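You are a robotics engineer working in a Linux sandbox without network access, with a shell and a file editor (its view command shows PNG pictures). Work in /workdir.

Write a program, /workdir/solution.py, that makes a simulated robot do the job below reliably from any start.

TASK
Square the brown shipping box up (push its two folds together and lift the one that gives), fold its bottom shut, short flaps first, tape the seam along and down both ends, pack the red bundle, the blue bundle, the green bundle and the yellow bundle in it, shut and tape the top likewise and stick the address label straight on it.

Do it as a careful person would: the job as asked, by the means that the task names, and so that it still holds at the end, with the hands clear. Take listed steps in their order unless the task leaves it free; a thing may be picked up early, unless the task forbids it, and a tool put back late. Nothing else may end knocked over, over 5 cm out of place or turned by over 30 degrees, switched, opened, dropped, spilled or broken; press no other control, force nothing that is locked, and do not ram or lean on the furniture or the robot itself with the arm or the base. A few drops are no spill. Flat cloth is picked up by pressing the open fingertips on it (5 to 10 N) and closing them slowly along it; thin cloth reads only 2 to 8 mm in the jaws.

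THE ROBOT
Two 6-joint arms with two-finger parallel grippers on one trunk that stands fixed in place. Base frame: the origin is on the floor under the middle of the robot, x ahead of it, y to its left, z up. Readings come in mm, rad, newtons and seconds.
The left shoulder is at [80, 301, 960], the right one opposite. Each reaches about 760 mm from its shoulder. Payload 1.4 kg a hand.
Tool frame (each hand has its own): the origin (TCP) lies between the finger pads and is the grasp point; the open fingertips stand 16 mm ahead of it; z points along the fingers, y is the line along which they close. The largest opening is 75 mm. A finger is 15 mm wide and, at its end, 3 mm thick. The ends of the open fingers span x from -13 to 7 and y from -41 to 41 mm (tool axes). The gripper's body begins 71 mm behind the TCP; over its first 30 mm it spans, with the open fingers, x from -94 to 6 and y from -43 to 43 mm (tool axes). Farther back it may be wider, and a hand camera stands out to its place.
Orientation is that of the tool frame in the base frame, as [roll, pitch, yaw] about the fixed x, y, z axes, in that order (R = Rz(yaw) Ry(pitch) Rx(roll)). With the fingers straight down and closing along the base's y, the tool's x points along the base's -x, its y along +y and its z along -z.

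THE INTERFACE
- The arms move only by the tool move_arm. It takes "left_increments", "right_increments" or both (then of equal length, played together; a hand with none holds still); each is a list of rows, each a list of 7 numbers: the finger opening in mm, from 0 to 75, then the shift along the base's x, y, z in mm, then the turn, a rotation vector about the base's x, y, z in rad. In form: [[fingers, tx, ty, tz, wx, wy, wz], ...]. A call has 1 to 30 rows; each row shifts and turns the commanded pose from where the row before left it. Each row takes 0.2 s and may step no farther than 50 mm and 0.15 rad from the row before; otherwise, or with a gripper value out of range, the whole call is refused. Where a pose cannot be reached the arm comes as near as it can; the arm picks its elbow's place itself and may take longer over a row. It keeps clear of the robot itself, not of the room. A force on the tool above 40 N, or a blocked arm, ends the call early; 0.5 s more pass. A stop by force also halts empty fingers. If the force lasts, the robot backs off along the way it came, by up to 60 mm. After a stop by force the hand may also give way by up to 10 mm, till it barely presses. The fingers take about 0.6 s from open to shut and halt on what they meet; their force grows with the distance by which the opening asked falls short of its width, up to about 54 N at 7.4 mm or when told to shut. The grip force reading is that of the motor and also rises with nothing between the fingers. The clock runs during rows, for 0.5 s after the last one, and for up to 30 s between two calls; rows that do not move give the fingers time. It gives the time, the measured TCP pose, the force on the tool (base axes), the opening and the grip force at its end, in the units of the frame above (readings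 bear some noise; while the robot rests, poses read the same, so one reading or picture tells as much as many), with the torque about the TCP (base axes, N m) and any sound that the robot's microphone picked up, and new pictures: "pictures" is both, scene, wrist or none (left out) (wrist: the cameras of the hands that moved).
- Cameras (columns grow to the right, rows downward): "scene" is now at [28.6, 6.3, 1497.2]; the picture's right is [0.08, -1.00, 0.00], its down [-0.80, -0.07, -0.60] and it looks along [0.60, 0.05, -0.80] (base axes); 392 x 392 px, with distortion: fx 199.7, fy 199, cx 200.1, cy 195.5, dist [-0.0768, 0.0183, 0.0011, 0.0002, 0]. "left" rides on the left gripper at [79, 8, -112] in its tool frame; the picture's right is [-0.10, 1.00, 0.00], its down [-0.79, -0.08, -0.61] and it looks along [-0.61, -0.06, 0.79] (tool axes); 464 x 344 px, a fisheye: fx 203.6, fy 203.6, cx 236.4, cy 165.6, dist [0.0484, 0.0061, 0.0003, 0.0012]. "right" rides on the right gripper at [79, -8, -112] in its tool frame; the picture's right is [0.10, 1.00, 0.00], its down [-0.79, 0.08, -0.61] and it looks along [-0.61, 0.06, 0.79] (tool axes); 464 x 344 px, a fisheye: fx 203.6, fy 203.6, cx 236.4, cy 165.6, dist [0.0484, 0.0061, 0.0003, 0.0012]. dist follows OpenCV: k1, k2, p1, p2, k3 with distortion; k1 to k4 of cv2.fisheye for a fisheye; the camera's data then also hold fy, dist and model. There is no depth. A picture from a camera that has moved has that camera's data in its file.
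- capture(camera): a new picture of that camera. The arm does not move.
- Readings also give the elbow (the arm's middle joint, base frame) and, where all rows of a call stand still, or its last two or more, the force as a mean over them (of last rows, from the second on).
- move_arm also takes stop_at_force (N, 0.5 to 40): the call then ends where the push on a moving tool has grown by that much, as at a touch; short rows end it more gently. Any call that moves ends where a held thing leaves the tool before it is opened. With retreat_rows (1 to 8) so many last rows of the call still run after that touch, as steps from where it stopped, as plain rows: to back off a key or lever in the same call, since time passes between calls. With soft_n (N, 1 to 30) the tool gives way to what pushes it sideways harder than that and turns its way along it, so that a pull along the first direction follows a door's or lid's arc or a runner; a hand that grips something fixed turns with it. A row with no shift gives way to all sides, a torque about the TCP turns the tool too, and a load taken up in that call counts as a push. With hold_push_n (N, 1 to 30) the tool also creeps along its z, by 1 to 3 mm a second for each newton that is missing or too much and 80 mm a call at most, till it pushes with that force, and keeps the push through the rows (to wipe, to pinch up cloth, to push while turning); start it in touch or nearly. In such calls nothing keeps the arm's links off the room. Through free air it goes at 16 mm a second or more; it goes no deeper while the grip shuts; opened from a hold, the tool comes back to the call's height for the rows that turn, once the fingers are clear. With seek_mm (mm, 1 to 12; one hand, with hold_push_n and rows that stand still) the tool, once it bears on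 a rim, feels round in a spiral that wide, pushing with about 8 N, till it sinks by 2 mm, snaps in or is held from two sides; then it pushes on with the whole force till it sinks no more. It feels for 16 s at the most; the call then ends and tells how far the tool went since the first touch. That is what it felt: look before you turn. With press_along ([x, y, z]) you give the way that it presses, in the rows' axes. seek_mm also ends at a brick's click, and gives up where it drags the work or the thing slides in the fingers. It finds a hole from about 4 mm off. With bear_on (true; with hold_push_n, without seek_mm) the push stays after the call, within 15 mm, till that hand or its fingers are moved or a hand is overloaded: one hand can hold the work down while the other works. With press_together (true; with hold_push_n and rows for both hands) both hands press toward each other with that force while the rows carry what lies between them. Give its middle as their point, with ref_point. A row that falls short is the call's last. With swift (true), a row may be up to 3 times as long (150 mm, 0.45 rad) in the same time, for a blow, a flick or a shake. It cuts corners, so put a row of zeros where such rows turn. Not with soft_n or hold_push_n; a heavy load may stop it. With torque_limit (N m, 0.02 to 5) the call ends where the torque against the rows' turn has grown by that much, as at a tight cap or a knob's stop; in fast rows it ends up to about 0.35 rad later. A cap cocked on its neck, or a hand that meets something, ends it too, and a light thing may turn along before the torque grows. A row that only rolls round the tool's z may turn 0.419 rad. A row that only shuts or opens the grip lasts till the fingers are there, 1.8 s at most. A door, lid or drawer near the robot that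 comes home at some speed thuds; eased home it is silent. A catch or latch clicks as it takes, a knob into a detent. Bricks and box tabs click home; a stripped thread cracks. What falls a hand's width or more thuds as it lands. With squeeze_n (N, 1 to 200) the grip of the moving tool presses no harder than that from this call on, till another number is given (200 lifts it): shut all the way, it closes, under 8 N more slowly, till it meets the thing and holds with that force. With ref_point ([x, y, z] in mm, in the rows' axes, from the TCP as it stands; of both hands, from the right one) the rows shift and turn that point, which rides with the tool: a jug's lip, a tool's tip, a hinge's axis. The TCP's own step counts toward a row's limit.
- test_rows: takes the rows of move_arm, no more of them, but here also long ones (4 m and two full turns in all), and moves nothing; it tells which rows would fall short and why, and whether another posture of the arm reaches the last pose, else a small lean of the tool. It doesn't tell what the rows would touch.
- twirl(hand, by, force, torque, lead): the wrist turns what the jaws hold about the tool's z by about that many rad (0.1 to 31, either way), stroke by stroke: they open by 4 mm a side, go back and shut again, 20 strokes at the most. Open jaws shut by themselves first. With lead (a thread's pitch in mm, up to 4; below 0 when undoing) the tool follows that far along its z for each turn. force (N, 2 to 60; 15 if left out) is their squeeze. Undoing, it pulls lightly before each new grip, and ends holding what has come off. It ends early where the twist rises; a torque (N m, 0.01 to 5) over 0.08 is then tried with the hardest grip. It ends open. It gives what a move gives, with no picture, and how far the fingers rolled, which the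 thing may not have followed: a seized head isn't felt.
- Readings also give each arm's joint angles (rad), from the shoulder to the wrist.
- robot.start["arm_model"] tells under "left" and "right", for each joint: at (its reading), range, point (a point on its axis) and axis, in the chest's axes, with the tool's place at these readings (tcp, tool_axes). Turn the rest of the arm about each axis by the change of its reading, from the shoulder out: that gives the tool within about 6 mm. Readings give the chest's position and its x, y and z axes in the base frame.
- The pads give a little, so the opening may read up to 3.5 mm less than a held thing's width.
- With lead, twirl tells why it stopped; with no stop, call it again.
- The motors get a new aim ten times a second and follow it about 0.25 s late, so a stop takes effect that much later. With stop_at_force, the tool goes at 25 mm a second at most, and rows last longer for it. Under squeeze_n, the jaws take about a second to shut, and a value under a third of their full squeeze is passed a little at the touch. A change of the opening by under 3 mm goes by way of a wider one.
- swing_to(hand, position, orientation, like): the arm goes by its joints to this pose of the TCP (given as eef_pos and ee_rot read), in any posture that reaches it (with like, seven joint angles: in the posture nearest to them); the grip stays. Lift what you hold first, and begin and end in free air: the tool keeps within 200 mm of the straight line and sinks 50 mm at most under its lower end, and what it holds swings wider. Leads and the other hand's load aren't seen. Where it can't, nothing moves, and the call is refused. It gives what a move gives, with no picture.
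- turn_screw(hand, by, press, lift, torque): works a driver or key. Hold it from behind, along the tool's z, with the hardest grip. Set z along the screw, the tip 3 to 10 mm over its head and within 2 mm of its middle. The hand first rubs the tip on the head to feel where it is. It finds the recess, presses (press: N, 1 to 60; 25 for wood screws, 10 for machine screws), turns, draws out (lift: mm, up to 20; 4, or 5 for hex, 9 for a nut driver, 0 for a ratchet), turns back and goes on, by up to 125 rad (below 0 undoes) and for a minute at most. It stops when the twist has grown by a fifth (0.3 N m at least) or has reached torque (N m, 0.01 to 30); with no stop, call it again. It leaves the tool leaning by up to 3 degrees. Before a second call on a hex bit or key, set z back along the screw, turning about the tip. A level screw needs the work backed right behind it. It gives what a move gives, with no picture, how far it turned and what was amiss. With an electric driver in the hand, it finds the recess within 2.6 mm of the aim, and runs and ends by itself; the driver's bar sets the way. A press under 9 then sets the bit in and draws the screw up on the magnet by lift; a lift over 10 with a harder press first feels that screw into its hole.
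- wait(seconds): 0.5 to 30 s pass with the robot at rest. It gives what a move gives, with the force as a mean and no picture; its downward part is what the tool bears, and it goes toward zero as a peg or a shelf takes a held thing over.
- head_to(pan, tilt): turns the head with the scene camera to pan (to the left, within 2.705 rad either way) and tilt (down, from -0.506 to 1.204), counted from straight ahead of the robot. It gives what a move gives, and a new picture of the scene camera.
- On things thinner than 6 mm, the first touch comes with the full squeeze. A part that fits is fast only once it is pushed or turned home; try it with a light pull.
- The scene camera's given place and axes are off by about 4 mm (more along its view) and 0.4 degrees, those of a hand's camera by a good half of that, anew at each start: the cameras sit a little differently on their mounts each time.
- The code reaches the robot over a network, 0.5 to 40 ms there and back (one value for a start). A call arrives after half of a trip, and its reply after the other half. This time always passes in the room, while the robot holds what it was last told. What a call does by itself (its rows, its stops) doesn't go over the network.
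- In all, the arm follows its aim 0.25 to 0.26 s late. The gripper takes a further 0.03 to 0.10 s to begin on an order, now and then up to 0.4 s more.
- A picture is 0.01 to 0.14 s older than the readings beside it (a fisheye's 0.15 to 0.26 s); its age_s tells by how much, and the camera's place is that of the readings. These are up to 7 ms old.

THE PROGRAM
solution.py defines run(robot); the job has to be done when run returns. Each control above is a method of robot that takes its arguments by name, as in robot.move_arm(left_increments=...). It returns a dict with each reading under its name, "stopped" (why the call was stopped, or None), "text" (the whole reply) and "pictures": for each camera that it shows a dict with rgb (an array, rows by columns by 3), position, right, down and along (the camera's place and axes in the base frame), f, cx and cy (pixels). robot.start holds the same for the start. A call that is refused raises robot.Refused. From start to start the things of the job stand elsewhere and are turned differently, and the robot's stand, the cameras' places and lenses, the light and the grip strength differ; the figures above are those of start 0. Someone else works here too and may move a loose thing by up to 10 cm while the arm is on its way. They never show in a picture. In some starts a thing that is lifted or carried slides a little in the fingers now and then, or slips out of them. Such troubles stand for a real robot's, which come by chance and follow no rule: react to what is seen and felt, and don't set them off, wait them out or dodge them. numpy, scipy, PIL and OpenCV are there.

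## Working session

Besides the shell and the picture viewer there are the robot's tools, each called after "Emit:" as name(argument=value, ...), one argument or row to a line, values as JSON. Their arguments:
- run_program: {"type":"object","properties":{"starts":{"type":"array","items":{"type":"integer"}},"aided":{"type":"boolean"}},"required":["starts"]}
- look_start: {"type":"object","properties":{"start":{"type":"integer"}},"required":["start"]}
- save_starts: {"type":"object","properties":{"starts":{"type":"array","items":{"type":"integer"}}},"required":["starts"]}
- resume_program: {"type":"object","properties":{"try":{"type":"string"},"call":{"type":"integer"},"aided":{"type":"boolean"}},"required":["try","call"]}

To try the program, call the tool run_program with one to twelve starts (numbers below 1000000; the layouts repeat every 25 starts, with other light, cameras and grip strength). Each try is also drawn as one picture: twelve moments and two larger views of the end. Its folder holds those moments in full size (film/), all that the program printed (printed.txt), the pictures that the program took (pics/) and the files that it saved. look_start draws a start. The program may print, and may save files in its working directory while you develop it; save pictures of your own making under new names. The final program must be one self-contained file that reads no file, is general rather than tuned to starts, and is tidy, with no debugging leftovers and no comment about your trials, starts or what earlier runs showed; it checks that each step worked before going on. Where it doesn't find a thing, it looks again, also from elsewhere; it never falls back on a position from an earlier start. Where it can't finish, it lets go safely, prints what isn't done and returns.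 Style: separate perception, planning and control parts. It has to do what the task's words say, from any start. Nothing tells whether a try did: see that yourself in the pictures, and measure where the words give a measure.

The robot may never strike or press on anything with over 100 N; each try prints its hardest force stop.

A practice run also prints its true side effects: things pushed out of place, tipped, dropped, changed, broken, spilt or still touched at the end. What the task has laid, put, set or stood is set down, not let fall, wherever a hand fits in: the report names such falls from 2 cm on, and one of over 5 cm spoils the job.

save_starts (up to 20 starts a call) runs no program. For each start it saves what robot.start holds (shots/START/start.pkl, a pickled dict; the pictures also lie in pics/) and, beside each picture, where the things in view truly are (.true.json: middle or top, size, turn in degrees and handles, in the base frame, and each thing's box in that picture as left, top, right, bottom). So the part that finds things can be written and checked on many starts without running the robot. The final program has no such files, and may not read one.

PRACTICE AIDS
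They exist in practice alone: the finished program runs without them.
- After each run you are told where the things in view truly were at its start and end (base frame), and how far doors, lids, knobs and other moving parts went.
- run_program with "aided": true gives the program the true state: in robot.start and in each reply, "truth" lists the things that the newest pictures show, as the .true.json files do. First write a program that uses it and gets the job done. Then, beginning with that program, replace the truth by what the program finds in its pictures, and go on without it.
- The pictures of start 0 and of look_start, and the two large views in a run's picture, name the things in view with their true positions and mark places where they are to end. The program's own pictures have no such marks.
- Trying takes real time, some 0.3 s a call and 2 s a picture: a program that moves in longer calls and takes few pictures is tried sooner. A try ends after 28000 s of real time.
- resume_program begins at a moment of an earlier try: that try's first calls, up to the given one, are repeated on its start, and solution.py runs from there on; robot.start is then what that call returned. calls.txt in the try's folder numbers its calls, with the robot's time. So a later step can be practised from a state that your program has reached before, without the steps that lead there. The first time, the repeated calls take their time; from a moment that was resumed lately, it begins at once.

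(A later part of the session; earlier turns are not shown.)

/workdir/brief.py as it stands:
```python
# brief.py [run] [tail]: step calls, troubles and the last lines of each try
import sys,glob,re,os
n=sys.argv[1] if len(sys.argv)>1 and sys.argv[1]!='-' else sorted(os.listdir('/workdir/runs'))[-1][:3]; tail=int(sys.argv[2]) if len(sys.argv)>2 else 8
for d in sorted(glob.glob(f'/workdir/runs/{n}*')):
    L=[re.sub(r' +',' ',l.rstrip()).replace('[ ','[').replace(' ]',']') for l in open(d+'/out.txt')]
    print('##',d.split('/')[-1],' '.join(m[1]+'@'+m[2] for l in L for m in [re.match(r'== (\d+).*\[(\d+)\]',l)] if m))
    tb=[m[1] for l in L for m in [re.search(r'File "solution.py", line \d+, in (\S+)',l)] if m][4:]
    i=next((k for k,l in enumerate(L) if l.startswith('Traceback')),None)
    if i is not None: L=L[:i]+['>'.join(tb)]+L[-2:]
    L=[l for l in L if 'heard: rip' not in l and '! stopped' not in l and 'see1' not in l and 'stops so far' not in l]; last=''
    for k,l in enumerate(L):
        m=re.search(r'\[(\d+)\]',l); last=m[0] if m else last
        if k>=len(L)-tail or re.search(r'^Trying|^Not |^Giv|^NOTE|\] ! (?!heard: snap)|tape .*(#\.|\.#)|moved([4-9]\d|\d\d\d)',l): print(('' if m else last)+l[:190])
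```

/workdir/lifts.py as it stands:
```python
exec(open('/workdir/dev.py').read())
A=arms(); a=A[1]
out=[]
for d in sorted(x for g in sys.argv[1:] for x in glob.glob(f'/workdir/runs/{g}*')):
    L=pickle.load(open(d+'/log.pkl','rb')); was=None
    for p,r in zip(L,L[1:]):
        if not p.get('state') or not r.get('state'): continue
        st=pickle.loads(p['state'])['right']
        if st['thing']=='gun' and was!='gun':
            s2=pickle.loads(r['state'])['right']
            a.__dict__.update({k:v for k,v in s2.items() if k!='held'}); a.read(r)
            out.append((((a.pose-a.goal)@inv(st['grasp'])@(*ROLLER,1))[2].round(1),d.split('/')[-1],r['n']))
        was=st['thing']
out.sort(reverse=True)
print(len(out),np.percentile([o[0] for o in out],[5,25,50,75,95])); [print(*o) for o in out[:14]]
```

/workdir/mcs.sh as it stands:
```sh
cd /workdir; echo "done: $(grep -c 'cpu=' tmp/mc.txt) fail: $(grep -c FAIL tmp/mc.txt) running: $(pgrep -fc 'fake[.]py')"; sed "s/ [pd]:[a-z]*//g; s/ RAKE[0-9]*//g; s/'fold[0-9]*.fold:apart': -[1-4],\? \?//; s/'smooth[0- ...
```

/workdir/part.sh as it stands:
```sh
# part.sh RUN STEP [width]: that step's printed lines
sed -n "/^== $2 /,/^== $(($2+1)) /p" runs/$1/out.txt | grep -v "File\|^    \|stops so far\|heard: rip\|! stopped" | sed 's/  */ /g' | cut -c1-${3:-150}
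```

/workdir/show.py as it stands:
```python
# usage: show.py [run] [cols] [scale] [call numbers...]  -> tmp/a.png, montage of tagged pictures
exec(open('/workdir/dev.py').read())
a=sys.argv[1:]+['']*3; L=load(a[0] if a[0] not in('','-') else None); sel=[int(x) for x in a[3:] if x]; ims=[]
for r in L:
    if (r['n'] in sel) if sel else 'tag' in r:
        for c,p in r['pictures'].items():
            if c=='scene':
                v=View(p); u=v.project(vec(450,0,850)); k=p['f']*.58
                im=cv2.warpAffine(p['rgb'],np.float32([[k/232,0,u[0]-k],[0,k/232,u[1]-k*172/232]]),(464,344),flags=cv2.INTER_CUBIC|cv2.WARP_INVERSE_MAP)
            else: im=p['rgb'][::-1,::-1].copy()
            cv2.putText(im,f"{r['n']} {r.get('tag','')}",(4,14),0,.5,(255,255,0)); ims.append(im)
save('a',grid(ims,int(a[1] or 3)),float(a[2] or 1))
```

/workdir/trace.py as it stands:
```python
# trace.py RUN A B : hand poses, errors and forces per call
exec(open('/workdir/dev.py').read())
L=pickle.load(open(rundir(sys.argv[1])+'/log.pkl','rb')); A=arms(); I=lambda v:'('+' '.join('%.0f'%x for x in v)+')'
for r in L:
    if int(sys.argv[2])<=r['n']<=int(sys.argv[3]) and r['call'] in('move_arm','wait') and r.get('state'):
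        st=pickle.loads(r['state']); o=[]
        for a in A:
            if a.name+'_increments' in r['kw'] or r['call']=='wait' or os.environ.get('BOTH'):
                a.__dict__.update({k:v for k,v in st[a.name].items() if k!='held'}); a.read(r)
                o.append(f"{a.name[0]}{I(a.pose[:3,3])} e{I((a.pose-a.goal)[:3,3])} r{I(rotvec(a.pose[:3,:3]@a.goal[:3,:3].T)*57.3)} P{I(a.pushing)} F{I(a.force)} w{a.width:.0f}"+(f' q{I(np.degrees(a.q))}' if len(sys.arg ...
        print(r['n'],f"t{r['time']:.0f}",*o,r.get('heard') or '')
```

Emit:
run_program(
  starts=[51,60,77,79,80,81,82,83,84,85,86,87],
  aided=true,
)

```text
start 51: the program ran to its end; ended at 1198 s after 731 calls; force stops 0; side effects: none; picture: runs/064_start51/film.png
truly, at the start (base frame, mm): red bundle middle [452.0, 400.0, 757.0], turned 2.0 degrees; brown shipping box inside top [454.0, 226.0, 828.0], turned -91.0 degrees; blue bundle middle [502.0, 543.0, 757.0], turned 126.0 degrees; green bundle middle [739.0, 366.0, 757.0], turned -144.0 degrees; yellow bundle middle [625.0, 480.0, 757.0], turned 85.0 degrees; address label middle [511.0, -349.0, 815.0], turned -108.0 degrees; brown shipping box back bottom flap middle [402.0, 57.0, 752.0], turned to 0.0 degrees (shut 90.0, open 0.0); brown shipping box left bottom flap middle [409.0, 262.0, 749.0], turned to 0.0 degrees (shut 90.0, open 0.0); brown shipping box front bottom flap middle [404.0, 227.0, 742.0], turned to 0.0 degrees (shut 90.0, open 0.0); brown shipping box back wall middle [496.0, 55.0, 752.0], turned to 178.0 degrees (shut 90.0, open 0.0); brown shipping box left wall middle [499.0, 260.0, 749.0], turned to 2.0 degrees (shut 90.0, open 0.0); brown shipping box back top flap middle [590.0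, 54.0, 752.0], turned to 0.0 degrees (shut 90.0, open 0.0); brown shipping box left top flap middle [589.0, 259.0, 749.0], turned to 0.0 degrees (shut 90.0, open 0.0); blue tape gun middle [565.0, -145.0, 769.0], turned -6.0 degrees
truly, at the end (base frame, mm): brown shipping box middle [484.0, 5.0, 792.0], turned 180.0 degrees; red bundle middle [524.0, 137.0, 764.0], turned 2.0 degrees; brown shipping box inside top [484.0, 91.0, 748.0], turned 180.0 degrees; blue bundle middle [529.0, 65.0, 764.0], turned 2.0 degrees; green bundle middle [530.0, 136.0, 798.0], turned -178.0 degrees; yellow bundle middle [533.0, 62.0, 798.0], turned 1.0 degrees; address label middle [485.0, 52.0, 846.0], turned -91.0 degrees; label feeder middle [536.0, -357.0, 777.0], turned -108.0 degrees
truly, parts that move: brown shipping box back bottom flap turns from 90 (shut) to 0 (open) degrees: 0 at the start, 0 to 90.3 on the way, 90 at the end; brown shipping box left bottom flap turns from 90 (shut) to 0 (open) degrees: 0 at the start, 0 to 153 on the way, 89.7 at the end; brown shipping box front bottom flap turns from 90 (shut) to 0 (open) degrees: 0 at the start, 0 to 90.3 on the way, 90 at the end; brown shipping box back wall turns from 90 (shut) to 0 (open) degrees: 178 at the start, 45 to 178 on the way, 92.2 at the end; brown shipping box left wall turns from 90 (shut) to 0 (open) degrees: 2 at the start, 2 to 135 on the way, 87.8 at the end; brown shipping box back top flap turns from 90 (shut) to 0 (open) degrees: 0 at the start, -9.8 to 90.3 on the way, 90 at the end; brown shipping box left top flap turns from 90 (shut) to 0 (open) degrees: 0 at the start, -1.3 to 105.2 on the way, 89.7 at the end; brown shipping box front top flap turns from 90 (shut) to 0 (open) degrees: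 0 at the start, -0.9 to 90.3 on the way, 89.7 at the end

start 60: the program ran to its end; ended at 1044 s after 664 calls; force stops 0; side effects: none; picture: runs/064_start60/film.png
truly, at the start (base frame, mm): red bundle middle [490.0, 344.0, 757.0], turned -180.0 degrees; brown shipping box inside top [417.0, 156.0, 828.0], turned -91.0 degrees; blue bundle middle [501.0, 522.0, 757.0], turned 48.0 degrees; green bundle middle [676.0, 424.0, 757.0], turned -177.0 degrees; yellow bundle middle [659.0, 504.0, 757.0], turned 171.0 degrees; address label middle [416.0, -378.0, 815.0], turned -126.0 degrees; brown shipping box back bottom flap middle [365.0, -13.0, 752.0], turned to 0.0 degrees (shut 90.0, open 0.0); brown shipping box left bottom flap middle [372.0, 192.0, 749.0], turned to 0.0 degrees (shut 90.0, open 0.0); brown shipping box back wall middle [459.0, -14.0, 752.0], turned to 178.0 degrees (shut 90.0, open 0.0); brown shipping box front bottom flap middle [367.0, 157.0, 742.0], turned to 0.0 degrees (shut 90.0, open 0.0); brown shipping box left wall middle [462.0, 191.0, 749.0], turned to 2.0 degrees (shut 90.0, open 0.0); brown shipping box back top flap middle [553.0, -15.0, 752.0], turned to 0.0 degrees (shut 90.0, open 0.0); brown shipping box left top flap middle [552.0, 190.0, 749.0], turned to 0.0 degrees (shut 90.0, open 0.0); brown shipping box front top flap middle [555.0, 155.0, 742.0], turned to 0.0 degrees (shut 90.0, open 0.0); blue tape gun middle [538.0, -222.0, 769.0], turned -1.0 degrees
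truly, at the end (base frame, mm): brown shipping box middle [445.0, 2.0, 792.0], turned 180.0 degrees; red bundle middle [481.0, 133.0, 764.0], turned 180.0 degrees; brown shipping box inside top [445.0, 89.0, 748.0], turned 180.0 degrees; blue bundle middle [490.0, 59.0, 764.0], turned 2.0 degrees; green bundle middle [492.0, 134.0, 798.0], turned -180.0 degrees; yellow bundle middle [496.0, 58.0, 798.0], turned -178.0 degrees; address label middle [446.0, 45.0, 845.0], turned -93.0 degrees; label feeder middle [437.0, -394.0, 777.0], turned -126.0 degrees
truly, parts that move: brown shipping box back bottom flap turns from 90 (shut) to 0 (open) degrees: 0 at the start, -0.1 to 90.3 on the way, 90 at the end; brown shipping box left bottom flap turns from 90 (shut) to 0 (open) degrees: 0 at the start, 0 to 151.4 on the way, 89.7 at the end; brown shipping box back wall turns from 90 (shut) to 0 (open) degrees: 178 at the start, 45 to 178 on the way, 92.2 at the end; brown shipping box front bottom flap turns from 90 (shut) to 0 (open) degrees: 0 at the start, -0.6 to 90.3 on the way, 90 at the end; brown shipping box left wall turns from 90 (shut) to 0 (open) degrees: 2 at the start, 2 to 103.2 on the way, 87.8 at the end; brown shipping box back top flap turns from 90 (shut) to 0 (open) degrees: 0 at the start, -9.7 to 90.3 on the way, 90 at the end; brown shipping box left top flap turns from 90 (shut) to 0 (open) degrees: 0 at the start, 0 to 105.2 on the way, 89.7 at the end; brown shipping box front top flap turns from 90 (shut) to 0 (open) degrees: 0 at the start, -0.7 to 90.3 on the way, 89.9 at the end

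start 77: the program ran to its end; ended at 1119 s after 709 calls; force stops 0; side effects: none; picture: runs/064_start77/film.png
truly, at the start (base frame, mm): red bundle middle [523.0, 386.0, 757.0], turned -17.0 degrees; brown shipping box inside top [391.0, 93.0, 828.0], turned -97.0 degrees; blue bundle middle [322.0, 364.0, 757.0], turned 124.0 degrees; green bundle middle [534.0, 267.0, 757.0], turned 179.0 degrees; yellow bundle middle [424.0, 489.0, 757.0], turned 170.0 degrees; address label middle [500.0, -427.0, 815.0], turned -103.0 degrees; brown shipping box back bottom flap middle [322.0, -70.0, 752.0], turned to 0.0 degrees (shut 90.0, open 0.0); brown shipping box front bottom flap middle [342.0, 98.0, 742.0], turned to 0.0 degrees (shut 90.0, open 0.0); brown shipping box back wall middle [416.0, -81.0, 752.0], turned to 178.0 degrees (shut 90.0, open 0.0); brown shipping box left bottom flap middle [350.0, 133.0, 749.0], turned to 0.0 degrees (shut 90.0, open 0.0); brown shipping box left wall middle [439.0, 123.0, 749.0], turned to 2.0 degrees (shut 90.0, open 0.0); brown shipping box back top flap middle [509.0, -92.0, 752.0], turned to 0.0 degrees (shut 90.0, open 0.0); brown shipping box front top flap middle [528.0, 77.0, 742.0], turned to 0.0 degrees (shut 90.0, open 0.0); brown shipping box left top flap middle [528.0, 112.0, 749.0], turned to 0.0 degrees (shut 90.0, open 0.0); blue tape gun middle [436.0, -279.0, 769.0], turned -1.0 degrees
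truly, at the end (base frame, mm): brown shipping box middle [436.0, 4.0, 792.0], turned 180.0 degrees; red bundle middle [477.0, 137.0, 764.0], turned 2.0 degrees; brown shipping box inside top [436.0, 91.0, 748.0], turned 180.0 degrees; blue bundle middle [479.0, 62.0, 764.0], turned -179.0 degrees; green bundle middle [483.0, 135.0, 798.0], turned -178.0 degrees; yellow bundle middle [486.0, 60.0, 798.0], turned -179.0 degrees; address label middle [439.0, 44.0, 845.0], turned -92.0 degrees; label feeder middle [525.0, -433.0, 777.0], turned -103.0 degrees
truly, parts that move: brown shipping box back bottom flap turns from 90 (shut) to 0 (open) degrees: 0 at the start, 0 to 90.3 on the way, 90 at the end; brown shipping box front bottom flap turns from 90 (shut) to 0 (open) degrees: 0 at the start, 0 to 90.3 on the way, 90 at the end; brown shipping box back wall turns from 90 (shut) to 0 (open) degrees: 178 at the start, 45 to 178 on the way, 92.2 at the end; brown shipping box left bottom flap turns from 90 (shut) to 0 (open) degrees: 0 at the start, 0 to 152.1 on the way, 89.7 at the end; brown shipping box left wall turns from 90 (shut) to 0 (open) degrees: 2 at the start, 2 to 135 on the way, 87.8 at the end; brown shipping box back top flap turns from 90 (shut) to 0 (open) degrees: 0 at the start, -10.2 to 90.3 on the way, 90 at the end; brown shipping box front top flap turns from 90 (shut) to 0 (open) degrees: 0 at the start, -1.2 to 90.3 on the way, 89.7 at the end; brown shipping box left top flap turns from 90 (shut) to 0 (open) degrees: 0 at the start, -2.2 to 105.2 on the way, 89.7 at the end

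start 79: the program ran to its end; ended at 1186 s after 738 calls; force stops 0; side effects: none; picture: runs/064_start79/film.png
truly, at the start (base frame, mm): red bundle middle [454.0, 350.0, 757.0], turned 14.0 degrees; brown shipping box inside top [445.0, 159.0, 828.0], turned -88.0 degrees; blue bundle middle [510.0, 534.0, 757.0], turned 108.0 degrees; green bundle middle [744.0, 361.0, 757.0], turned 179.0 degrees; yellow bundle middle [689.0, 492.0, 757.0], turned -36.0 degrees; address label middle [548.0, -399.0, 815.0], turned -100.0 degrees; brown shipping box back bottom flap middle [403.0, -13.0, 752.0], turned to 0.0 degrees (shut 90.0, open 0.0); brown shipping box left bottom flap middle [398.0, 192.0, 749.0], turned to 0.0 degrees (shut 90.0, open 0.0); brown shipping box back wall middle [496.0, -9.0, 752.0], turned to 178.0 degrees (shut 90.0, open 0.0); brown shipping box front bottom flap middle [396.0, 157.0, 742.0], turned to 0.0 degrees (shut 90.0, open 0.0); brown shipping box left wall middle [488.0, 195.0, 749.0], turned to 2.0 degrees (shut 90.0, open 0.0); brown shipping box left top flap middle [578.0, 199.0, 749.0], turned to 0.0 degrees (shut 90.0, open 0.0); brown shipping box back top flap middle [590.0, -6.0, 752.0], turned to 0.0 degrees (shut 90.0, open 0.0); blue tape gun middle [571.0, -214.0, 769.0], turned -1.0 degrees
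truly, at the end (base frame, mm): brown shipping box middle [480.0, 4.0, 792.0], turned 180.0 degrees; red bundle middle [519.0, 136.0, 764.0], turned -2.0 degrees; brown shipping box inside top [481.0, 91.0, 748.0], turned 180.0 degrees; blue bundle middle [526.0, 65.0, 764.0], turned 1.0 degrees; green bundle middle [528.0, 136.0, 798.0], turned -179.0 degrees; yellow bundle middle [529.0, 64.0, 798.0], turned -1.0 degrees; address label middle [484.0, 48.0, 845.0], turned -92.0 degrees
truly, parts that move: brown shipping box back bottom flap turns from 90 (shut) to 0 (open) degrees: 0 at the start, -0.1 to 90.3 on the way, 90 at the end; brown shipping box left bottom flap turns from 90 (shut) to 0 (open) degrees: 0 at the start, 0 to 151.4 on the way, 89.7 at the end; brown shipping box back wall turns from 90 (shut) to 0 (open) degrees: 178 at the start, 45 to 178 on the way, 92.2 at the end; brown shipping box front bottom flap turns from 90 (shut) to 0 (open) degrees: 0 at the start, -3.4 to 90.3 on the way, 90 at the end; brown shipping box left wall turns from 90 (shut) to 0 (open) degrees: 2 at the start, 2 to 135 on the way, 87.8 at the end; brown shipping box left top flap turns from 90 (shut) to 0 (open) degrees: 0 at the start, 0 to 105.2 on the way, 89.7 at the end; brown shipping box back top flap turns from 90 (shut) to 0 (open) degrees: 0 at the start, -10 to 90.3 on the way, 89.9 at the end; brown shipping box front top flap turns from 90 (shut) to 0 (open) degrees: 0 at the start, -1.5 to 90.3 on the way, 89.8 at the end

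start 80: the program ran to its end; ended at 1069 s after 667 calls; force stops 0; side effects: none; picture: runs/064_start80/film.png
truly, at the start (base frame, mm): brown shipping box middle [345.0, 127.0, 742.0], turned -87.0 degrees; red bundle middle [381.0, 362.0, 757.0], turned 18.0 degrees; brown shipping box inside top [300.0, 124.0, 828.0], turned -87.0 degrees; blue bundle middle [339.0, 519.0, 757.0], turned 68.0 degrees; green bundle middle [563.0, 322.0, 757.0], turned -127.0 degrees; yellow bundle middle [517.0, 492.0, 757.0], turned -91.0 degrees; address label middle [290.0, -396.0, 815.0], turned -84.0 degrees; brown shipping box back bottom flap middle [260.0, -48.0, 752.0], turned to 0.0 degrees (shut 90.0, open 0.0); brown shipping box back wall middle [354.0, -43.0, 752.0], turned to 178.0 degrees (shut 90.0, open 0.0); brown shipping box front bottom flap middle [251.0, 121.0, 742.0], turned to 0.0 degrees (shut 90.0, open 0.0); brown shipping box left bottom flap middle [253.0, 157.0, 749.0], turned to 0.0 degrees (shut 90.0, open 0.0); brown shipping box left wall middle [343.0, 162.0, 749.0], turned to 2.0 degrees (shut 90.0, open 0.0); brown shipping box back top flap middle [448.0, -38.0, 752.0], turned to 0.0 degrees (shut 90.0, open 0.0); brown shipping box front top flap middle [438.0, 132.0, 742.0], turned to 0.0 degrees (shut 90.0, open 0.0); brown shipping box left top flap middle [432.0, 167.0, 749.0], turned to 0.0 degrees (shut 90.0, open 0.0); blue tape gun middle [421.0, -229.0, 769.0], turned 7.0 degrees
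truly, at the end (base frame, mm): brown shipping box middle [439.0, 3.0, 792.0], turned 179.0 degrees; red bundle middle [480.0, 134.0, 764.0], turned -1.0 degrees; brown shipping box inside top [441.0, 89.0, 748.0], turned 179.0 degrees; blue bundle middle [483.0, 59.0, 764.0], turned 2.0 degrees; green bundle middle [487.0, 133.0, 798.0], turned 180.0 degrees; yellow bundle middle [488.0, 57.0, 798.0], turned 179.0 degrees; address label middle [434.0, 49.0, 845.0], turned -92.0 degrees; label feeder middle [316.0, -393.0, 777.0], turned -84.0 degrees
truly, parts that move: brown shipping box back bottom flap turns from 90 (shut) to 0 (open) degrees: 0 at the start, 0 to 90.3 on the way, 90 at the end; brown shipping box back wall turns from 90 (shut) to 0 (open) degrees: 178 at the start, 45 to 178 on the way, 92.2 at the end; brown shipping box front bottom flap turns from 90 (shut) to 0 (open) degrees: 0 at the start, -1.8 to 90.3 on the way, 90 at the end; brown shipping box left bottom flap turns from 90 (shut) to 0 (open) degrees: 0 at the start, 0 to 149.4 on the way, 89.7 at the end; brown shipping box left wall turns from 90 (shut) to 0 (open) degrees: 2 at the start, 2 to 135 on the way, 87.8 at the end; brown shipping box back top flap turns from 90 (shut) to 0 (open) degrees: 0 at the start, -10.6 to 90.3 on the way, 90 at the end; brown shipping box front top flap turns from 90 (shut) to 0 (open) degrees: 0 at the start, -0.7 to 90.3 on the way, 89.7 at the end; brown shipping box left top flap turns from 90 (shut) to 0 (open) degrees: 0 at the start, -1.7 to 105.2 on the way, 89.7 at the end

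start 81: the program ran to its end; ended at 1063 s after 641 calls; force stops 0; side effects: none; picture: runs/064_start81/film.png
truly, at the start (base frame, mm): red bundle middle [571.0, 227.0, 757.0], turned -179.0 degrees; brown shipping box inside top [415.0, 60.0, 828.0], turned -90.0 degrees; blue bundle middle [379.0, 372.0, 757.0], turned 169.0 degrees; green bundle middle [566.0, 431.0, 757.0], turned 16.0 degrees; yellow bundle middle [589.0, 305.0, 757.0], turned 177.0 degrees; address label middle [435.0, -470.0, 815.0], turned -90.0 degrees; brown shipping box back bottom flap middle [366.0, -110.0, 752.0], turned to 0.0 degrees (shut 90.0, open 0.0); brown shipping box front bottom flap middle [366.0, 60.0, 742.0], turned to 0.0 degrees (shut 90.0, open 0.0); brown shipping box left bottom flap middle [370.0, 95.0, 749.0], turned to 0.0 degrees (shut 90.0, open 0.0); brown shipping box back wall middle [460.0, -110.0, 752.0], turned to 178.0 degrees (shut 90.0, open 0.0); brown shipping box left wall middle [460.0, 95.0, 749.0], turned to 2.0 degrees (shut 90.0, open 0.0); brown shipping box left top flap middle [550.0, 95.0, 749.0], turned to 0.0 degrees (shut 90.0, open 0.0); brown shipping box back top flap middle [554.0, -110.0, 752.0], turned to 0.0 degrees (shut 90.0, open 0.0); brown shipping box front top flap middle [554.0, 60.0, 742.0], turned to 0.0 degrees (shut 90.0, open 0.0); blue tape gun middle [473.0, -326.0, 769.0], turned 2.0 degrees
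truly, at the end (base frame, mm): brown shipping box middle [448.0, 5.0, 792.0], turned 180.0 degrees; red bundle middle [484.0, 138.0, 764.0], turned -180.0 degrees; brown shipping box inside top [449.0, 92.0, 748.0], turned 180.0 degrees; blue bundle middle [483.0, 65.0, 764.0], turned -180.0 degrees; green bundle middle [496.0, 137.0, 798.0], turned 3.0 degrees; yellow bundle middle [498.0, 65.0, 798.0], turned -178.0 degrees; address label middle [448.0, 51.0, 846.0], turned -93.0 degrees; label feeder middle [461.0, -470.0, 777.0], turned -90.0 degrees; blue tape gun middle [471.0, -328.0, 769.0], turned 1.0 degrees
truly, parts that move: brown shipping box back bottom flap turns from 90 (shut) to 0 (open) degrees: 0 at the start, 0 to 90.3 on the way, 90 at the end; brown shipping box front bottom flap turns from 90 (shut) to 0 (open) degrees: 0 at the start, -1.4 to 90.3 on the way, 90 at the end; brown shipping box left bottom flap turns from 90 (shut) to 0 (open) degrees: 0 at the start, 0 to 151.1 on the way, 89.7 at the end; brown shipping box back wall turns from 90 (shut) to 0 (open) degrees: 178 at the start, 45 to 178 on the way, 92.2 at the end; brown shipping box left wall turns from 90 (shut) to 0 (open) degrees: 2 at the start, 2 to 135 on the way, 87.8 at the end; brown shipping box left top flap turns from 90 (shut) to 0 (open) degrees: 0 at the start, -1.9 to 105.2 on the way, 89.7 at the end; brown shipping box back top flap turns from 90 (shut) to 0 (open) degrees: 0 at the start, -10.5 to 90.3 on the way, 90 at the end; brown shipping box front top flap turns from 90 (shut) to 0 (open) degrees: 0 at the start, -1.4 to 90.3 on the way, 89.8 at the end

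start 82: the program ran to its end; ended at 998 s after 617 calls; force stops 0; side effects: none; picture: runs/064_start82/film.png
truly, at the start (base frame, mm): red bundle middle [385.0, 399.0, 757.0], turned 132.0 degrees; brown shipping box inside top [335.0, 173.0, 828.0], turned -95.0 degrees; blue bundle middle [354.0, 515.0, 757.0], turned 179.0 degrees; green bundle middle [553.0, 409.0, 757.0], turned 147.0 degrees; yellow bundle middle [568.0, 540.0, 757.0], turned -28.0 degrees; address label middle [324.0, -383.0, 815.0], turned -86.0 degrees; brown shipping box back bottom flap middle [270.0, 8.0, 752.0], turned to 0.0 degrees (shut 90.0, open 0.0); brown shipping box back wall middle [363.0, -1.0, 752.0], turned to 178.0 degrees (shut 90.0, open 0.0); brown shipping box back top flap middle [456.0, -10.0, 752.0], turned to 0.0 degrees (shut 90.0, open 0.0); brown shipping box front bottom flap middle [286.0, 177.0, 742.0], turned to 0.0 degrees (shut 90.0, open 0.0); brown shipping box left bottom flap middle [293.0, 212.0, 749.0], turned to 0.0 degrees (shut 90.0, open 0.0); blue tape gun middle [402.0, -191.0, 769.0], turned -9.0 degrees; brown shipping box left wall middle [383.0, 203.0, 749.0], turned to 2.0 degrees (shut 90.0, open 0.0); brown shipping box left top flap middle [472.0, 195.0, 749.0], turned to 0.0 degrees (shut 90.0, open 0.0); label feeder middle [350.0, -381.0, 777.0], turned -86.0 degrees
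truly, at the end (base frame, mm): brown shipping box middle [445.0, 5.0, 792.0], turned 180.0 degrees; red bundle middle [483.0, 138.0, 764.0], turned -179.0 degrees; brown shipping box inside top [445.0, 92.0, 748.0], turned 180.0 degrees; blue bundle middle [483.0, 64.0, 764.0], turned -178.0 degrees; green bundle middle [492.0, 135.0, 798.0], turned -179.0 degrees; yellow bundle middle [494.0, 61.0, 798.0], turned -1.0 degrees; address label middle [441.0, 53.0, 846.0], turned -90.0 degrees; label feeder middle [350.0, -381.0, 777.0], turned -86.0 degrees
truly, parts that move: brown shipping box back bottom flap turns from 90 (shut) to 0 (open) degrees: 0 at the start, 0 to 90.3 on the way, 90 at the end; brown shipping box back wall turns from 90 (shut) to 0 (open) degrees: 178 at the start, 45 to 178 on the way, 92.2 at the end; brown shipping box back top flap turns from 90 (shut) to 0 (open) degrees: 0 at the start, -10.6 to 90.3 on the way, 90 at the end; brown shipping box front bottom flap turns from 90 (shut) to 0 (open) degrees: 0 at the start, 0 to 90.3 on the way, 90 at the end; brown shipping box left bottom flap turns from 90 (shut) to 0 (open) degrees: 0 at the start, 0 to 148.9 on the way, 89.7 at the end; brown shipping box left wall turns from 90 (shut) to 0 (open) degrees: 2 at the start, 2 to 135 on the way, 87.8 at the end; brown shipping box left top flap turns from 90 (shut) to 0 (open) degrees: 0 at the start, 0 to 105.2 on the way, 89.7 at the end; brown shipping box front top flap turns from 90 (shut) to 0 (open) degrees: 0 at the start, -0.2 to 90.3 on the way, 89.8 at the end

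start 83: the program ran to its end; ended at 1127 s after 695 calls; force stops 0; side effects: none; picture: runs/064_start83/film.png
truly, at the start (base frame, mm): brown shipping box middle [441.0, 46.0, 742.0], turned -63.0 degrees; red bundle middle [370.0, 320.0, 757.0], turned 34.0 degrees; brown shipping box inside top [402.0, 25.0, 828.0], turned -63.0 degrees; blue bundle middle [444.0, 486.0, 757.0], turned -174.0 degrees; green bundle middle [591.0, 252.0, 757.0], turned 143.0 degrees; yellow bundle middle [657.0, 386.0, 757.0], turned 25.0 degrees; address label middle [402.0, -512.0, 815.0], turned -74.0 degrees; label feeder middle [427.0, -505.0, 777.0], turned -74.0 degrees; brown shipping box left wall middle [425.0, 77.0, 749.0], turned to 2.0 degrees (shut 90.0, open 0.0); brown shipping box left bottom flap middle [345.0, 36.0, 749.0], turned to 0.0 degrees (shut 90.0, open 0.0); brown shipping box left top flap middle [505.0, 118.0, 749.0], turned to 0.0 degrees (shut 90.0, open 0.0); blue tape gun middle [500.0, -320.0, 769.0], turned 4.0 degrees; brown shipping box front bottom flap middle [358.0, 3.0, 742.0], turned to 0.0 degrees (shut 90.0, open 0.0); brown shipping box right bottom flap middle [455.0, -178.0, 745.0], turned to -0.0 degrees (shut 90.0, open 0.0); brown shipping box back bottom flap middle [436.0, -148.0, 752.0], turned to 0.0 degrees (shut 90.0, open 0.0); brown shipping box back wall middle [519.0, -105.0, 752.0], turned to 178.0 degrees (shut 90.0, open 0.0)
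truly, at the end (base frame, mm): brown shipping box middle [450.0, 9.0, 792.0], turned 180.0 degrees; red bundle middle [494.0, 140.0, 764.0], turned 2.0 degrees; brown shipping box inside top [450.0, 96.0, 748.0], turned 180.0 degrees; blue bundle middle [485.0, 68.0, 764.0], turned 180.0 degrees; green bundle middle [497.0, 141.0, 798.0], turned -179.0 degrees; yellow bundle middle [498.0, 67.0, 798.0], turned -1.0 degrees; address label middle [453.0, 57.0, 846.0], turned -88.0 degrees; label feeder middle [427.0, -505.0, 777.0], turned -74.0 degrees
truly, parts that move: brown shipping box left wall turns from 90 (shut) to 0 (open) degrees: 2 at the start, 2 to 135 on the way, 87.8 at the end; brown shipping box left bottom flap turns from 90 (shut) to 0 (open) degrees: 0 at the start, 0 to 152.3 on the way, 89.7 at the end; brown shipping box left top flap turns from 90 (shut) to 0 (open) degrees: 0 at the start, -0.1 to 105.2 on the way, 89.7 at the end; brown shipping box front bottom flap turns from 90 (shut) to 0 (open) degrees: 0 at the start, -0.2 to 90.3 on the way, 90 at the end; brown shipping box right bottom flap turns from 90 (shut) to 0 (open) degrees: -0 at the start, -0 to 154.8 on the way, 89.7 at the end; brown shipping box back bottom flap turns from 90 (shut) to 0 (open) degrees: 0 at the start, -0.1 to 90.3 on the way, 90 at the end; brown shipping box back wall turns from 90 (shut) to 0 (open) degrees: 178 at the start, 45 to 178 on the way, 92.2 at the end; brown shipping box front top flap turns from 90 (shut) to 0 (open) degrees: 0 at the start, -1.9 to 90.3 on the way, 89.9 at the end

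start 84: the program ran to its end; ended at 1099 s after 682 calls; force stops 0; side effects: none; picture: runs/064_start84/film.png
truly, at the start (base frame, mm): red bundle middle [683.0, 198.0, 757.0], turned 96.0 degrees; brown shipping box inside top [429.0, 133.0, 828.0], turned -74.0 degrees; blue bundle middle [477.0, 403.0, 757.0], turned 95.0 degrees; green bundle middle [574.0, 369.0, 757.0], turned 115.0 degrees; yellow bundle middle [718.0, 472.0, 757.0], turned 119.0 degrees; address label middle [557.0, -465.0, 815.0], turned -98.0 degrees; brown shipping box back bottom flap middle [427.0, -44.0, 752.0], turned to 0.0 degrees (shut 90.0, open 0.0); brown shipping box front bottom flap middle [381.0, 119.0, 742.0], turned to 0.0 degrees (shut 90.0, open 0.0); brown shipping box left bottom flap middle [376.0, 154.0, 749.0], turned to 0.0 degrees (shut 90.0, open 0.0); brown shipping box back wall middle [517.0, -19.0, 752.0], turned to 178.0 degrees (shut 90.0, open 0.0); brown shipping box left wall middle [462.0, 178.0, 749.0], turned to 2.0 degrees (shut 90.0, open 0.0); brown shipping box left top flap middle [549.0, 203.0, 749.0], turned to 0.0 degrees (shut 90.0, open 0.0); brown shipping box back top flap middle [608.0, 6.0, 752.0], turned to 0.0 degrees (shut 90.0, open 0.0); brown shipping box front top flap middle [562.0, 170.0, 742.0], turned to 0.0 degrees (shut 90.0, open 0.0); blue tape gun middle [578.0, -251.0, 769.0], turned 12.0 degrees
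truly, at the end (base frame, mm): brown shipping box middle [441.0, 11.0, 792.0], turned 180.0 degrees; red bundle middle [484.0, 146.0, 764.0], turned -179.0 degrees; brown shipping box inside top [441.0, 98.0, 748.0], turned 180.0 degrees; blue bundle middle [481.0, 72.0, 764.0], turned -1.0 degrees; green bundle middle [488.0, 145.0, 798.0], turned -179.0 degrees; yellow bundle middle [490.0, 72.0, 798.0], turned -180.0 degrees; address label middle [444.0, 57.0, 845.0], turned -92.0 degrees
truly, parts that move: brown shipping box back bottom flap turns from 90 (shut) to 0 (open) degrees: 0 at the start, 0 to 90.3 on the way, 90 at the end; brown shipping box front bottom flap turns from 90 (shut) to 0 (open) degrees: 0 at the start, 0 to 90.3 on the way, 90 at the end; brown shipping box left bottom flap turns from 90 (shut) to 0 (open) degrees: 0 at the start, 0 to 153.8 on the way, 89.7 at the end; brown shipping box back wall turns from 90 (shut) to 0 (open) degrees: 178 at the start, 45 to 178 on the way, 92.2 at the end; brown shipping box left wall turns from 90 (shut) to 0 (open) degrees: 2 at the start, 2 to 135 on the way, 87.8 at the end; brown shipping box left top flap turns from 90 (shut) to 0 (open) degrees: 0 at the start, -0.3 to 105.2 on the way, 89.7 at the end; brown shipping box back top flap turns from 90 (shut) to 0 (open) degrees: 0 at the start, -10.2 to 90.3 on the way, 90 at the end; brown shipping box front top flap turns from 90 (shut) to 0 (open) degrees: 0 at the start, -0.8 to 90.3 on the way, 89.9 at the end

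start 85: the program ran to its end; ended at 1074 s after 673 calls; force stops 0; side effects: none; picture: runs/064_start85/film.png
truly, at the start (base frame, mm): red bundle middle [490.0, 344.0, 757.0], turned -180.0 degrees; brown shipping box inside top [417.0, 156.0, 828.0], turned -91.0 degrees; blue bundle middle [501.0, 523.0, 757.0], turned 48.0 degrees; green bundle middle [676.0, 424.0, 757.0], turned -177.0 degrees; yellow bundle middle [659.0, 505.0, 757.0], turned 171.0 degrees; address label middle [416.0, -378.0, 815.0], turned -126.0 degrees; brown shipping box back bottom flap middle [365.0, -13.0, 752.0], turned to 0.0 degrees (shut 90.0, open 0.0); brown shipping box back wall middle [459.0, -14.0, 752.0], turned to 178.0 degrees (shut 90.0, open 0.0); brown shipping box front bottom flap middle [367.0, 157.0, 742.0], turned to 0.0 degrees (shut 90.0, open 0.0); brown shipping box left bottom flap middle [372.0, 192.0, 749.0], turned to 0.0 degrees (shut 90.0, open 0.0); brown shipping box left wall middle [462.0, 191.0, 749.0], turned to 2.0 degrees (shut 90.0, open 0.0); brown shipping box back top flap middle [553.0, -15.0, 752.0], turned to 0.0 degrees (shut 90.0, open 0.0); brown shipping box front top flap middle [555.0, 155.0, 742.0], turned to 0.0 degrees (shut 90.0, open 0.0); brown shipping box left top flap middle [551.0, 190.0, 749.0], turned to 0.0 degrees (shut 90.0, open 0.0); blue tape gun middle [538.0, -222.0, 769.0], turned -1.0 degrees
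truly, at the end (base frame, mm): brown shipping box middle [443.0, 3.0, 792.0], turned 179.0 degrees; red bundle middle [480.0, 134.0, 764.0], turned -179.0 degrees; brown shipping box inside top [444.0, 89.0, 748.0], turned 179.0 degrees; blue bundle middle [492.0, 60.0, 764.0], turned 1.0 degrees; green bundle middle [492.0, 133.0, 798.0], turned -179.0 degrees; yellow bundle middle [494.0, 58.0, 798.0], turned -179.0 degrees; address label middle [450.0, 40.0, 846.0], turned -97.0 degrees; label feeder middle [437.0, -393.0, 777.0], turned -126.0 degrees
truly, parts that move: brown shipping box back bottom flap turns from 90 (shut) to 0 (open) degrees: 0 at the start, 0 to 90.3 on the way, 90 at the end; brown shipping box back wall turns from 90 (shut) to 0 (open) degrees: 178 at the start, 45 to 178 on the way, 92.2 at the end; brown shipping box front bottom flap turns from 90 (shut) to 0 (open) degrees: 0 at the start, -0.1 to 90.3 on the way, 90 at the end; brown shipping box left bottom flap turns from 90 (shut) to 0 (open) degrees: 0 at the start, 0 to 152.1 on the way, 89.7 at the end; brown shipping box left wall turns from 90 (shut) to 0 (open) degrees: 2 at the start, 2 to 135 on the way, 87.8 at the end; brown shipping box back top flap turns from 90 (shut) to 0 (open) degrees: 0 at the start, -10.3 to 90.3 on the way, 90 at the end; brown shipping box front top flap turns from 90 (shut) to 0 (open) degrees: 0 at the start, -1 to 90.3 on the way, 89.6 at the end; brown shipping box left top flap turns from 90 (shut) to 0 (open) degrees: 0 at the start, 0 to 105.2 on the way, 89.7 at the end

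start 86: the program ran to its end; ended at 461 s after 319 calls; force stops 0; side effects: none; picture: runs/064_start86/film.png
truly, at the start (base frame, mm): red bundle middle [451.0, 224.0, 757.0], turned -163.0 degrees; brown shipping box inside top [415.0, 10.0, 828.0], turned -90.0 degrees; blue bundle middle [369.0, 366.0, 757.0], turned 157.0 degrees; green bundle middle [608.0, 211.0, 757.0], turned -113.0 degrees; yellow bundle middle [552.0, 377.0, 757.0], turned 79.0 degrees; address label middle [435.0, -520.0, 815.0], turned -90.0 degrees; brown shipping box back bottom flap middle [366.0, -160.0, 752.0], turned to 0.0 degrees (shut 90.0, open 0.0); brown shipping box front bottom flap middle [366.0, 10.0, 742.0], turned to 0.0 degrees (shut 90.0, open 0.0); brown shipping box left bottom flap middle [370.0, 45.0, 749.0], turned to 0.0 degrees (shut 90.0, open 0.0); brown shipping box left wall middle [460.0, 45.0, 749.0], turned to 2.0 degrees (shut 90.0, open 0.0); brown shipping box back wall middle [460.0, -160.0, 752.0], turned to 178.0 degrees (shut 90.0, open 0.0); brown shipping box left top flap middle [550.0, 45.0, 749.0], turned to 0.0 degrees (shut 90.0, open 0.0); brown shipping box back top flap middle [554.0, -160.0, 752.0], turned to 0.0 degrees (shut 90.0, open 0.0); brown shipping box front top flap middle [554.0, 10.0, 742.0], turned to 0.0 degrees (shut 90.0, open 0.0); blue tape gun middle [473.0, -376.0, 769.0], turned 2.0 degrees
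truly, at the end (base frame, mm): brown shipping box middle [398.0, -51.0, 876.0], turned -27.0 degrees; red bundle middle [437.0, 447.0, 757.0], turned 170.0 degrees; blue bundle middle [329.0, 481.0, 757.0], turned -115.0 degrees; green bundle middle [568.0, 265.0, 757.0], turned -167.0 degrees; yellow bundle middle [567.0, 392.0, 757.0], turned -139.0 degrees; address label middle [435.0, -520.0, 815.0], turned -90.0 degrees; label feeder middle [461.0, -520.0, 777.0], turned -90.0 degrees
truly, parts that move: brown shipping box back bottom flap turns from 90 (shut) to 0 (open) degrees: 0 at the start, -0.1 to 90.3 on the way, 53 at the end; brown shipping box front bottom flap turns from 90 (shut) to 0 (open) degrees: 0 at the start, 0 to 90.3 on the way, 51.7 at the end; brown shipping box left bottom flap turns from 90 (shut) to 0 (open) degrees: 0 at the start, 0 to 153.3 on the way, 90.5 at the end; brown shipping box left wall turns from 90 (shut) to 0 (open) degrees: 2 at the start, 2 to 135 on the way, 87.7 at the end; brown shipping box back wall turns from 90 (shut) to 0 (open) degrees: 178 at the start, 45 to 178 on the way, 92.3 at the end; brown shipping box left top flap turns from 90 (shut) to 0 (open) degrees: 0 at the start, 0 to 0.9 on the way, 0.9 at the end; brown shipping box back top flap turns from 90 (shut) to 0 (open) degrees: 0 at the start, 0 to 2.4 on the way, 1.3 at the end; brown shipping box front top flap turns from 90 (shut) to 0 (open) degrees: 0 at the start, -0.5 to 1.2 on the way, 0.5 at the end

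start 87: the program ran to its end; ended at 1046 s after 650 calls; force stops 0; side effects: none; picture: runs/064_start87/film.png
truly, at the start (base frame, mm): brown shipping box middle [434.0, 64.0, 742.0], turned -64.0 degrees; red bundle middle [368.0, 257.0, 757.0], turned -5.0 degrees; brown shipping box inside top [394.0, 44.0, 828.0], turned -64.0 degrees; blue bundle middle [410.0, 424.0, 757.0], turned -144.0 degrees; green bundle middle [610.0, 252.0, 757.0], turned -4.0 degrees; yellow bundle middle [635.0, 395.0, 757.0], turned 177.0 degrees; address label middle [553.0, -482.0, 815.0], turned -97.0 degrees; brown shipping box front bottom flap middle [349.0, 22.0, 742.0], turned to 0.0 degrees (shut 90.0, open 0.0); brown shipping box left bottom flap middle [337.0, 56.0, 749.0], turned to 0.0 degrees (shut 90.0, open 0.0); brown shipping box back bottom flap middle [424.0, -130.0, 752.0], turned to 0.0 degrees (shut 90.0, open 0.0); brown shipping box left wall middle [418.0, 95.0, 749.0], turned to 2.0 degrees (shut 90.0, open 0.0); brown shipping box back wall middle [508.0, -89.0, 752.0], turned to 178.0 degrees (shut 90.0, open 0.0); brown shipping box left top flap middle [499.0, 135.0, 749.0], turned to 0.0 degrees (shut 90.0, open 0.0); brown shipping box front top flap middle [518.0, 105.0, 742.0], turned to 0.0 degrees (shut 90.0, open 0.0); brown shipping box back top flap middle [593.0, -48.0, 752.0], turned to 0.0 degrees (shut 90.0, open 0.0)
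truly, at the end (base frame, mm): brown shipping box middle [444.0, 4.0, 792.0], turned 179.0 degrees; red bundle middle [485.0, 135.0, 764.0], turned 2.0 degrees; brown shipping box inside top [446.0, 90.0, 748.0], turned 179.0 degrees; blue bundle middle [485.0, 61.0, 764.0], turned -180.0 degrees; green bundle middle [493.0, 136.0, 798.0], turned 0.0 degrees; yellow bundle middle [496.0, 61.0, 798.0], turned 180.0 degrees; address label middle [445.0, 53.0, 845.0], turned -91.0 degrees; label feeder middle [579.0, -485.0, 777.0], turned -97.0 degrees
truly, parts that move: brown shipping box front bottom flap turns from 90 (shut) to 0 (open) degrees: 0 at the start, -0.3 to 90.3 on the way, 90 at the end; brown shipping box left bottom flap turns from 90 (shut) to 0 (open) degrees: 0 at the start, 0 to 147.4 on the way, 89.7 at the end; brown shipping box back bottom flap turns from 90 (shut) to 0 (open) degrees: 0 at the start, -0.2 to 90.3 on the way, 90 at the end; brown shipping box left wall turns from 90 (shut) to 0 (open) degrees: 2 at the start, 2 to 135 on the way, 87.8 at the end; brown shipping box back wall turns from 90 (shut) to 0 (open) degrees: 178 at the start, 45 to 178 on the way, 92.2 at the end; brown shipping box left top flap turns from 90 (shut) to 0 (open) degrees: 0 at the start, -2.7 to 105.2 on the way, 89.7 at the end; brown shipping box front top flap turns from 90 (shut) to 0 (open) degrees: 0 at the start, -0.7 to 90.3 on the way, 89.9 at the end; brown shipping box back top flap turns from 90 (shut) to 0 (open) degrees: 0 at the start, -10 to 90.3 on the way, 90 at the end
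```

```bash
cd /workdir; cp -r src bak/src_064; python3 brief.py 064 0 | grep -v "tape [.#]*$" | sed 's/ 0@0.*//' | cut -c1-200; sh part.sh 064_start86 5 | head -40; sh mcs.sh | grep "FAIL\|done"
```

```text
## 064_start51
## 064_start60
[633]Trying again: the robot stopped a move (stopped in row 1 (right hand): the held thing left the tool; the commanded pose is now the measured one).
## 064_start77
[435]Trying again: the robot stopped a move (stopped in row 7 (left hand): the held thing left the tool; the commanded pose is now the measured one).
## 064_start79
## 064_start80
## 064_start81
## 064_start82
## 064_start83
[38]Trying again: the tape gun slid in the jaws.
[457]Trying again: the robot stopped a move (stopped in row 8 (left hand): the held thing left the tool; the commanded pose is now the measured one).
## 064_start84
[381] see2 blue [485 553] -163 moved95 err[-6 -6 2]
## 064_start85
[66]Trying again: the robot stopped a move (stopped in row 6 (left hand): the held thing left the tool; the commanded pose is now the measured one).
[314]Trying again: the robot stopped a move (stopped in row 6 (left hand): the held thing left the tool; the commanded pose is now the measured one).
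## 064_start86
[262]Trying again: the robot stopped a move (stopped in row 22 (right hand): the held thing left the tool; the commanded pose is now the measured one).
[281]Trying again: the tape gun isn't to be seen.
## 064_start87
== 5 taping the bottom [231] t=347
[233] see1 box [440 17] -25 moved1 tilt90
[234] tape ........................
[235] see1 box [439 18] -26 moved2 tilt90
[241] see2 gun [ 379 -400] 1 moved3 err[-7 -2 -1] 
[253] see1 gun [ 311 -439] 48 moved12 err[ -8 -11 2] 
[257] see2 gun [ 311 -435] 47 moved4 err[-9 -7 1] 
 [262] STOP stopped in row 22 (right hand): the held thing left the tool; the commanded pose is now the measured one
Trying again: the robot stopped a move (stopped in row 22 (right hand): the held thing left the tool; the commanded pose is now the measured one).
[268] see1 box [440 17] -26 moved2 tilt90
[269] tape ........................
[270] see1 box [438 18] -25 moved3 tilt90
[271] see1 gun NOT FOUND 
[272] see1 gun NOT FOUND 
[276] see2 gun NOT FOUND 
[281] see2 gun NOT FOUND 
[285] see1 gun NOT FOUND 
[290] see1 gun NOT FOUND 
Trying again: the tape gun isn't to be seen.
[295] see1 box [441 17] -26 moved3 tilt90
[296] tape ........................
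[297] see1 box [439 18] -26 moved2 tilt90
[298] see1 gun NOT FOUND 
[299] see1 gun NOT FOUND 
[303] see2 gun NOT FOUND 
[308] see2 gun NOT FOUND 
[312] see1 gun NOT FOUND 
[317] see1 gun NOT FOUND 
Traceback (most recent call last):
<run_path>.Trouble: the tape gun isn't to be seen
END call 319 real 627 cpu 52
done: 30 fail: 2 running: 0
142/0 FAIL 6 turning the box over: there is no room or reach to turn the box @approach80<tip141<turn_over130<attempt18 box[435.  20.] -27 AFTER   t=413 cpu=64
152/0 FAIL 12 taping the top: there is no room or reach to take the tape gun @approach80<pick113<take_gun266<tape303<attempt18 box[435.  20.] -27 AFTER tape304>start_strip325 DROP  t=690 cpu=75
```

```bash
cd /workdir && python3 lifts.py 064 | head -6; python3 trace.py 064_start86 259 264 | cut -c1-160; python3 trace.py 064_start60 626 635 | cut -c1-160;  python3 trace.py 064_start83 33 41 | cut -c1-160; python3 show.py 064_start86 3 1.3 271 276 281; grep -h "left the tool" runs/0[4-6]*/out.txt | grep STOP | sed 's/.*row/row/' | cut -c1-22 | sort | uniq -c
```

```text
60 [-6.71 -1.92 -0.85  0.6   2.11]
31.3 064_start60 632
15.9 064_start83 42
2.4 064_start51 290
2.1 064_start86 245
1.5 064_start81 271
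259 t394 r(335 -408 764) e(-2 -2 0) r(0 0 -0) P(0 0 0) F(0 -1 1) w55 
260 t396 r(336 -407 763) e(-1 -1 0) r(0 0 -0) P(0 0 0) F(-1 -0 3) w22 
261 t398 r(335 -416 821) e(3 -5 0) r(-1 -0 0) P(0 0 0) F(1 -0 -4) w22 
262 t403 r(531 -251 1092) e(0 0 0) r(0 0 0) P(0 0 0) F(1 0 1) w0 
263 t405 l(198 559 1000) e(0 0 -0) r(0 0 -0) P(0 0 0) F(-0 -0 -1) w75 r(530 -253 1089) e(-1 -2 -2) r(1 1 -1) P(0 0 0) F(1 -0 0) w14 
264 t405 l(198 559 1000) e(0 0 -0) r(0 0 -0) P(0 0 0) F(0 0 -1) w75 r(530 -253 1089) e(-1 -2 -2) r(1 1 -1) P(0 0 0) F(0 0 0) w14 
626 t999 r(603 -309 839) e(8 2 3) r(0 -2 0) P(0 0 0) F(-7 -0 0) w55 
627 t1000 r(601 -310 838) e(6 0 2) r(-0 -1 0) P(0 0 0) F(1 -0 0) w55 
628 t1002 r(594 -328 764) e(-7 -4 -1) r(-0 2 -0) P(0 0 0) F(0 0 2) w55 
629 t1002 r(594 -327 761) e(-6 -3 -4) r(-0 1 -0) P(0 0 0) F(-4 -0 0) w55 
630 t1003 r(598 -327 761) e(-2 -3 -4) r(-0 0 -0) P(0 0 0) F(-3 -1 -0) w55 
631 t1005 r(597 -327 760) e(-2 -3 -4) r(-0 0 -0) P(0 0 0) F(-5 -0 1) w22 
632 t1007 r(609 -319 859) e(14 -8 23) r(-1 -5 -1) P(0 0 0) F(2 -0 2) w0 
633 t1008 r(610 -320 861) e(0 0 0) r(0 0 0) P(0 0 0) F(-1 -0 0) w0 
634 t1009 l(200 558 1003) e(0 0 -0) r(0 -0 -0) P(0 0 0) F(-0 -0 -1) w38 r(610 -319 862) e(0 1 1) r(0 -0 0) P(0 0 0) F(-0 -0 -0) w14 
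635 t1010 l(201 558 1003) e(0 -0 -0) r(0 -0 -0) P(0 0 0) F(-0 1 -1) w38 r(610 -319 862) e(0 1 1) r(0 -0 0) P(0 0 0) F(2 0 1) w14 
35 t54 r(438 -347 839) e(-1 1 -0) r(0 0 0) P(0 0 0) F(0 -0 2) w55 
37 t55 l(200 564 1000) e(-0 4 -0) r(0 0 -0) P(0 0 0) F(-2 -3 -2) w75 r(439 -347 839) e(-0 1 -0) r(0 0 0) P(0 0 0) F(-0 -0 1) w55 
39 t59 r(438 -348 839) e(-0 1 -0) r(0 0 1) P(0 0 0) F(1 1 1) w55 
40 t61 r(445 -348 764) e(-1 1 -1) r(0 0 0) P(0 0 0) F(0 0 1) w55 
41 t63 r(445 -348 763) e(-1 1 -1) r(0 0 0) P(0 0 0) F(-0 0 2) w22 
      1 row 1 (right hand): th
      1 row 10 (right hand): t
      1 row 22 (right hand): t
      1 row 24 (right hand): t
      2 row 4 (left hand): the
      5 row 6 (left hand): the
      1 row 7 (left hand): the
      2 row 7 (right hand): th
      2 row 8 (left hand): the
      2 row 8 (right hand): th
```

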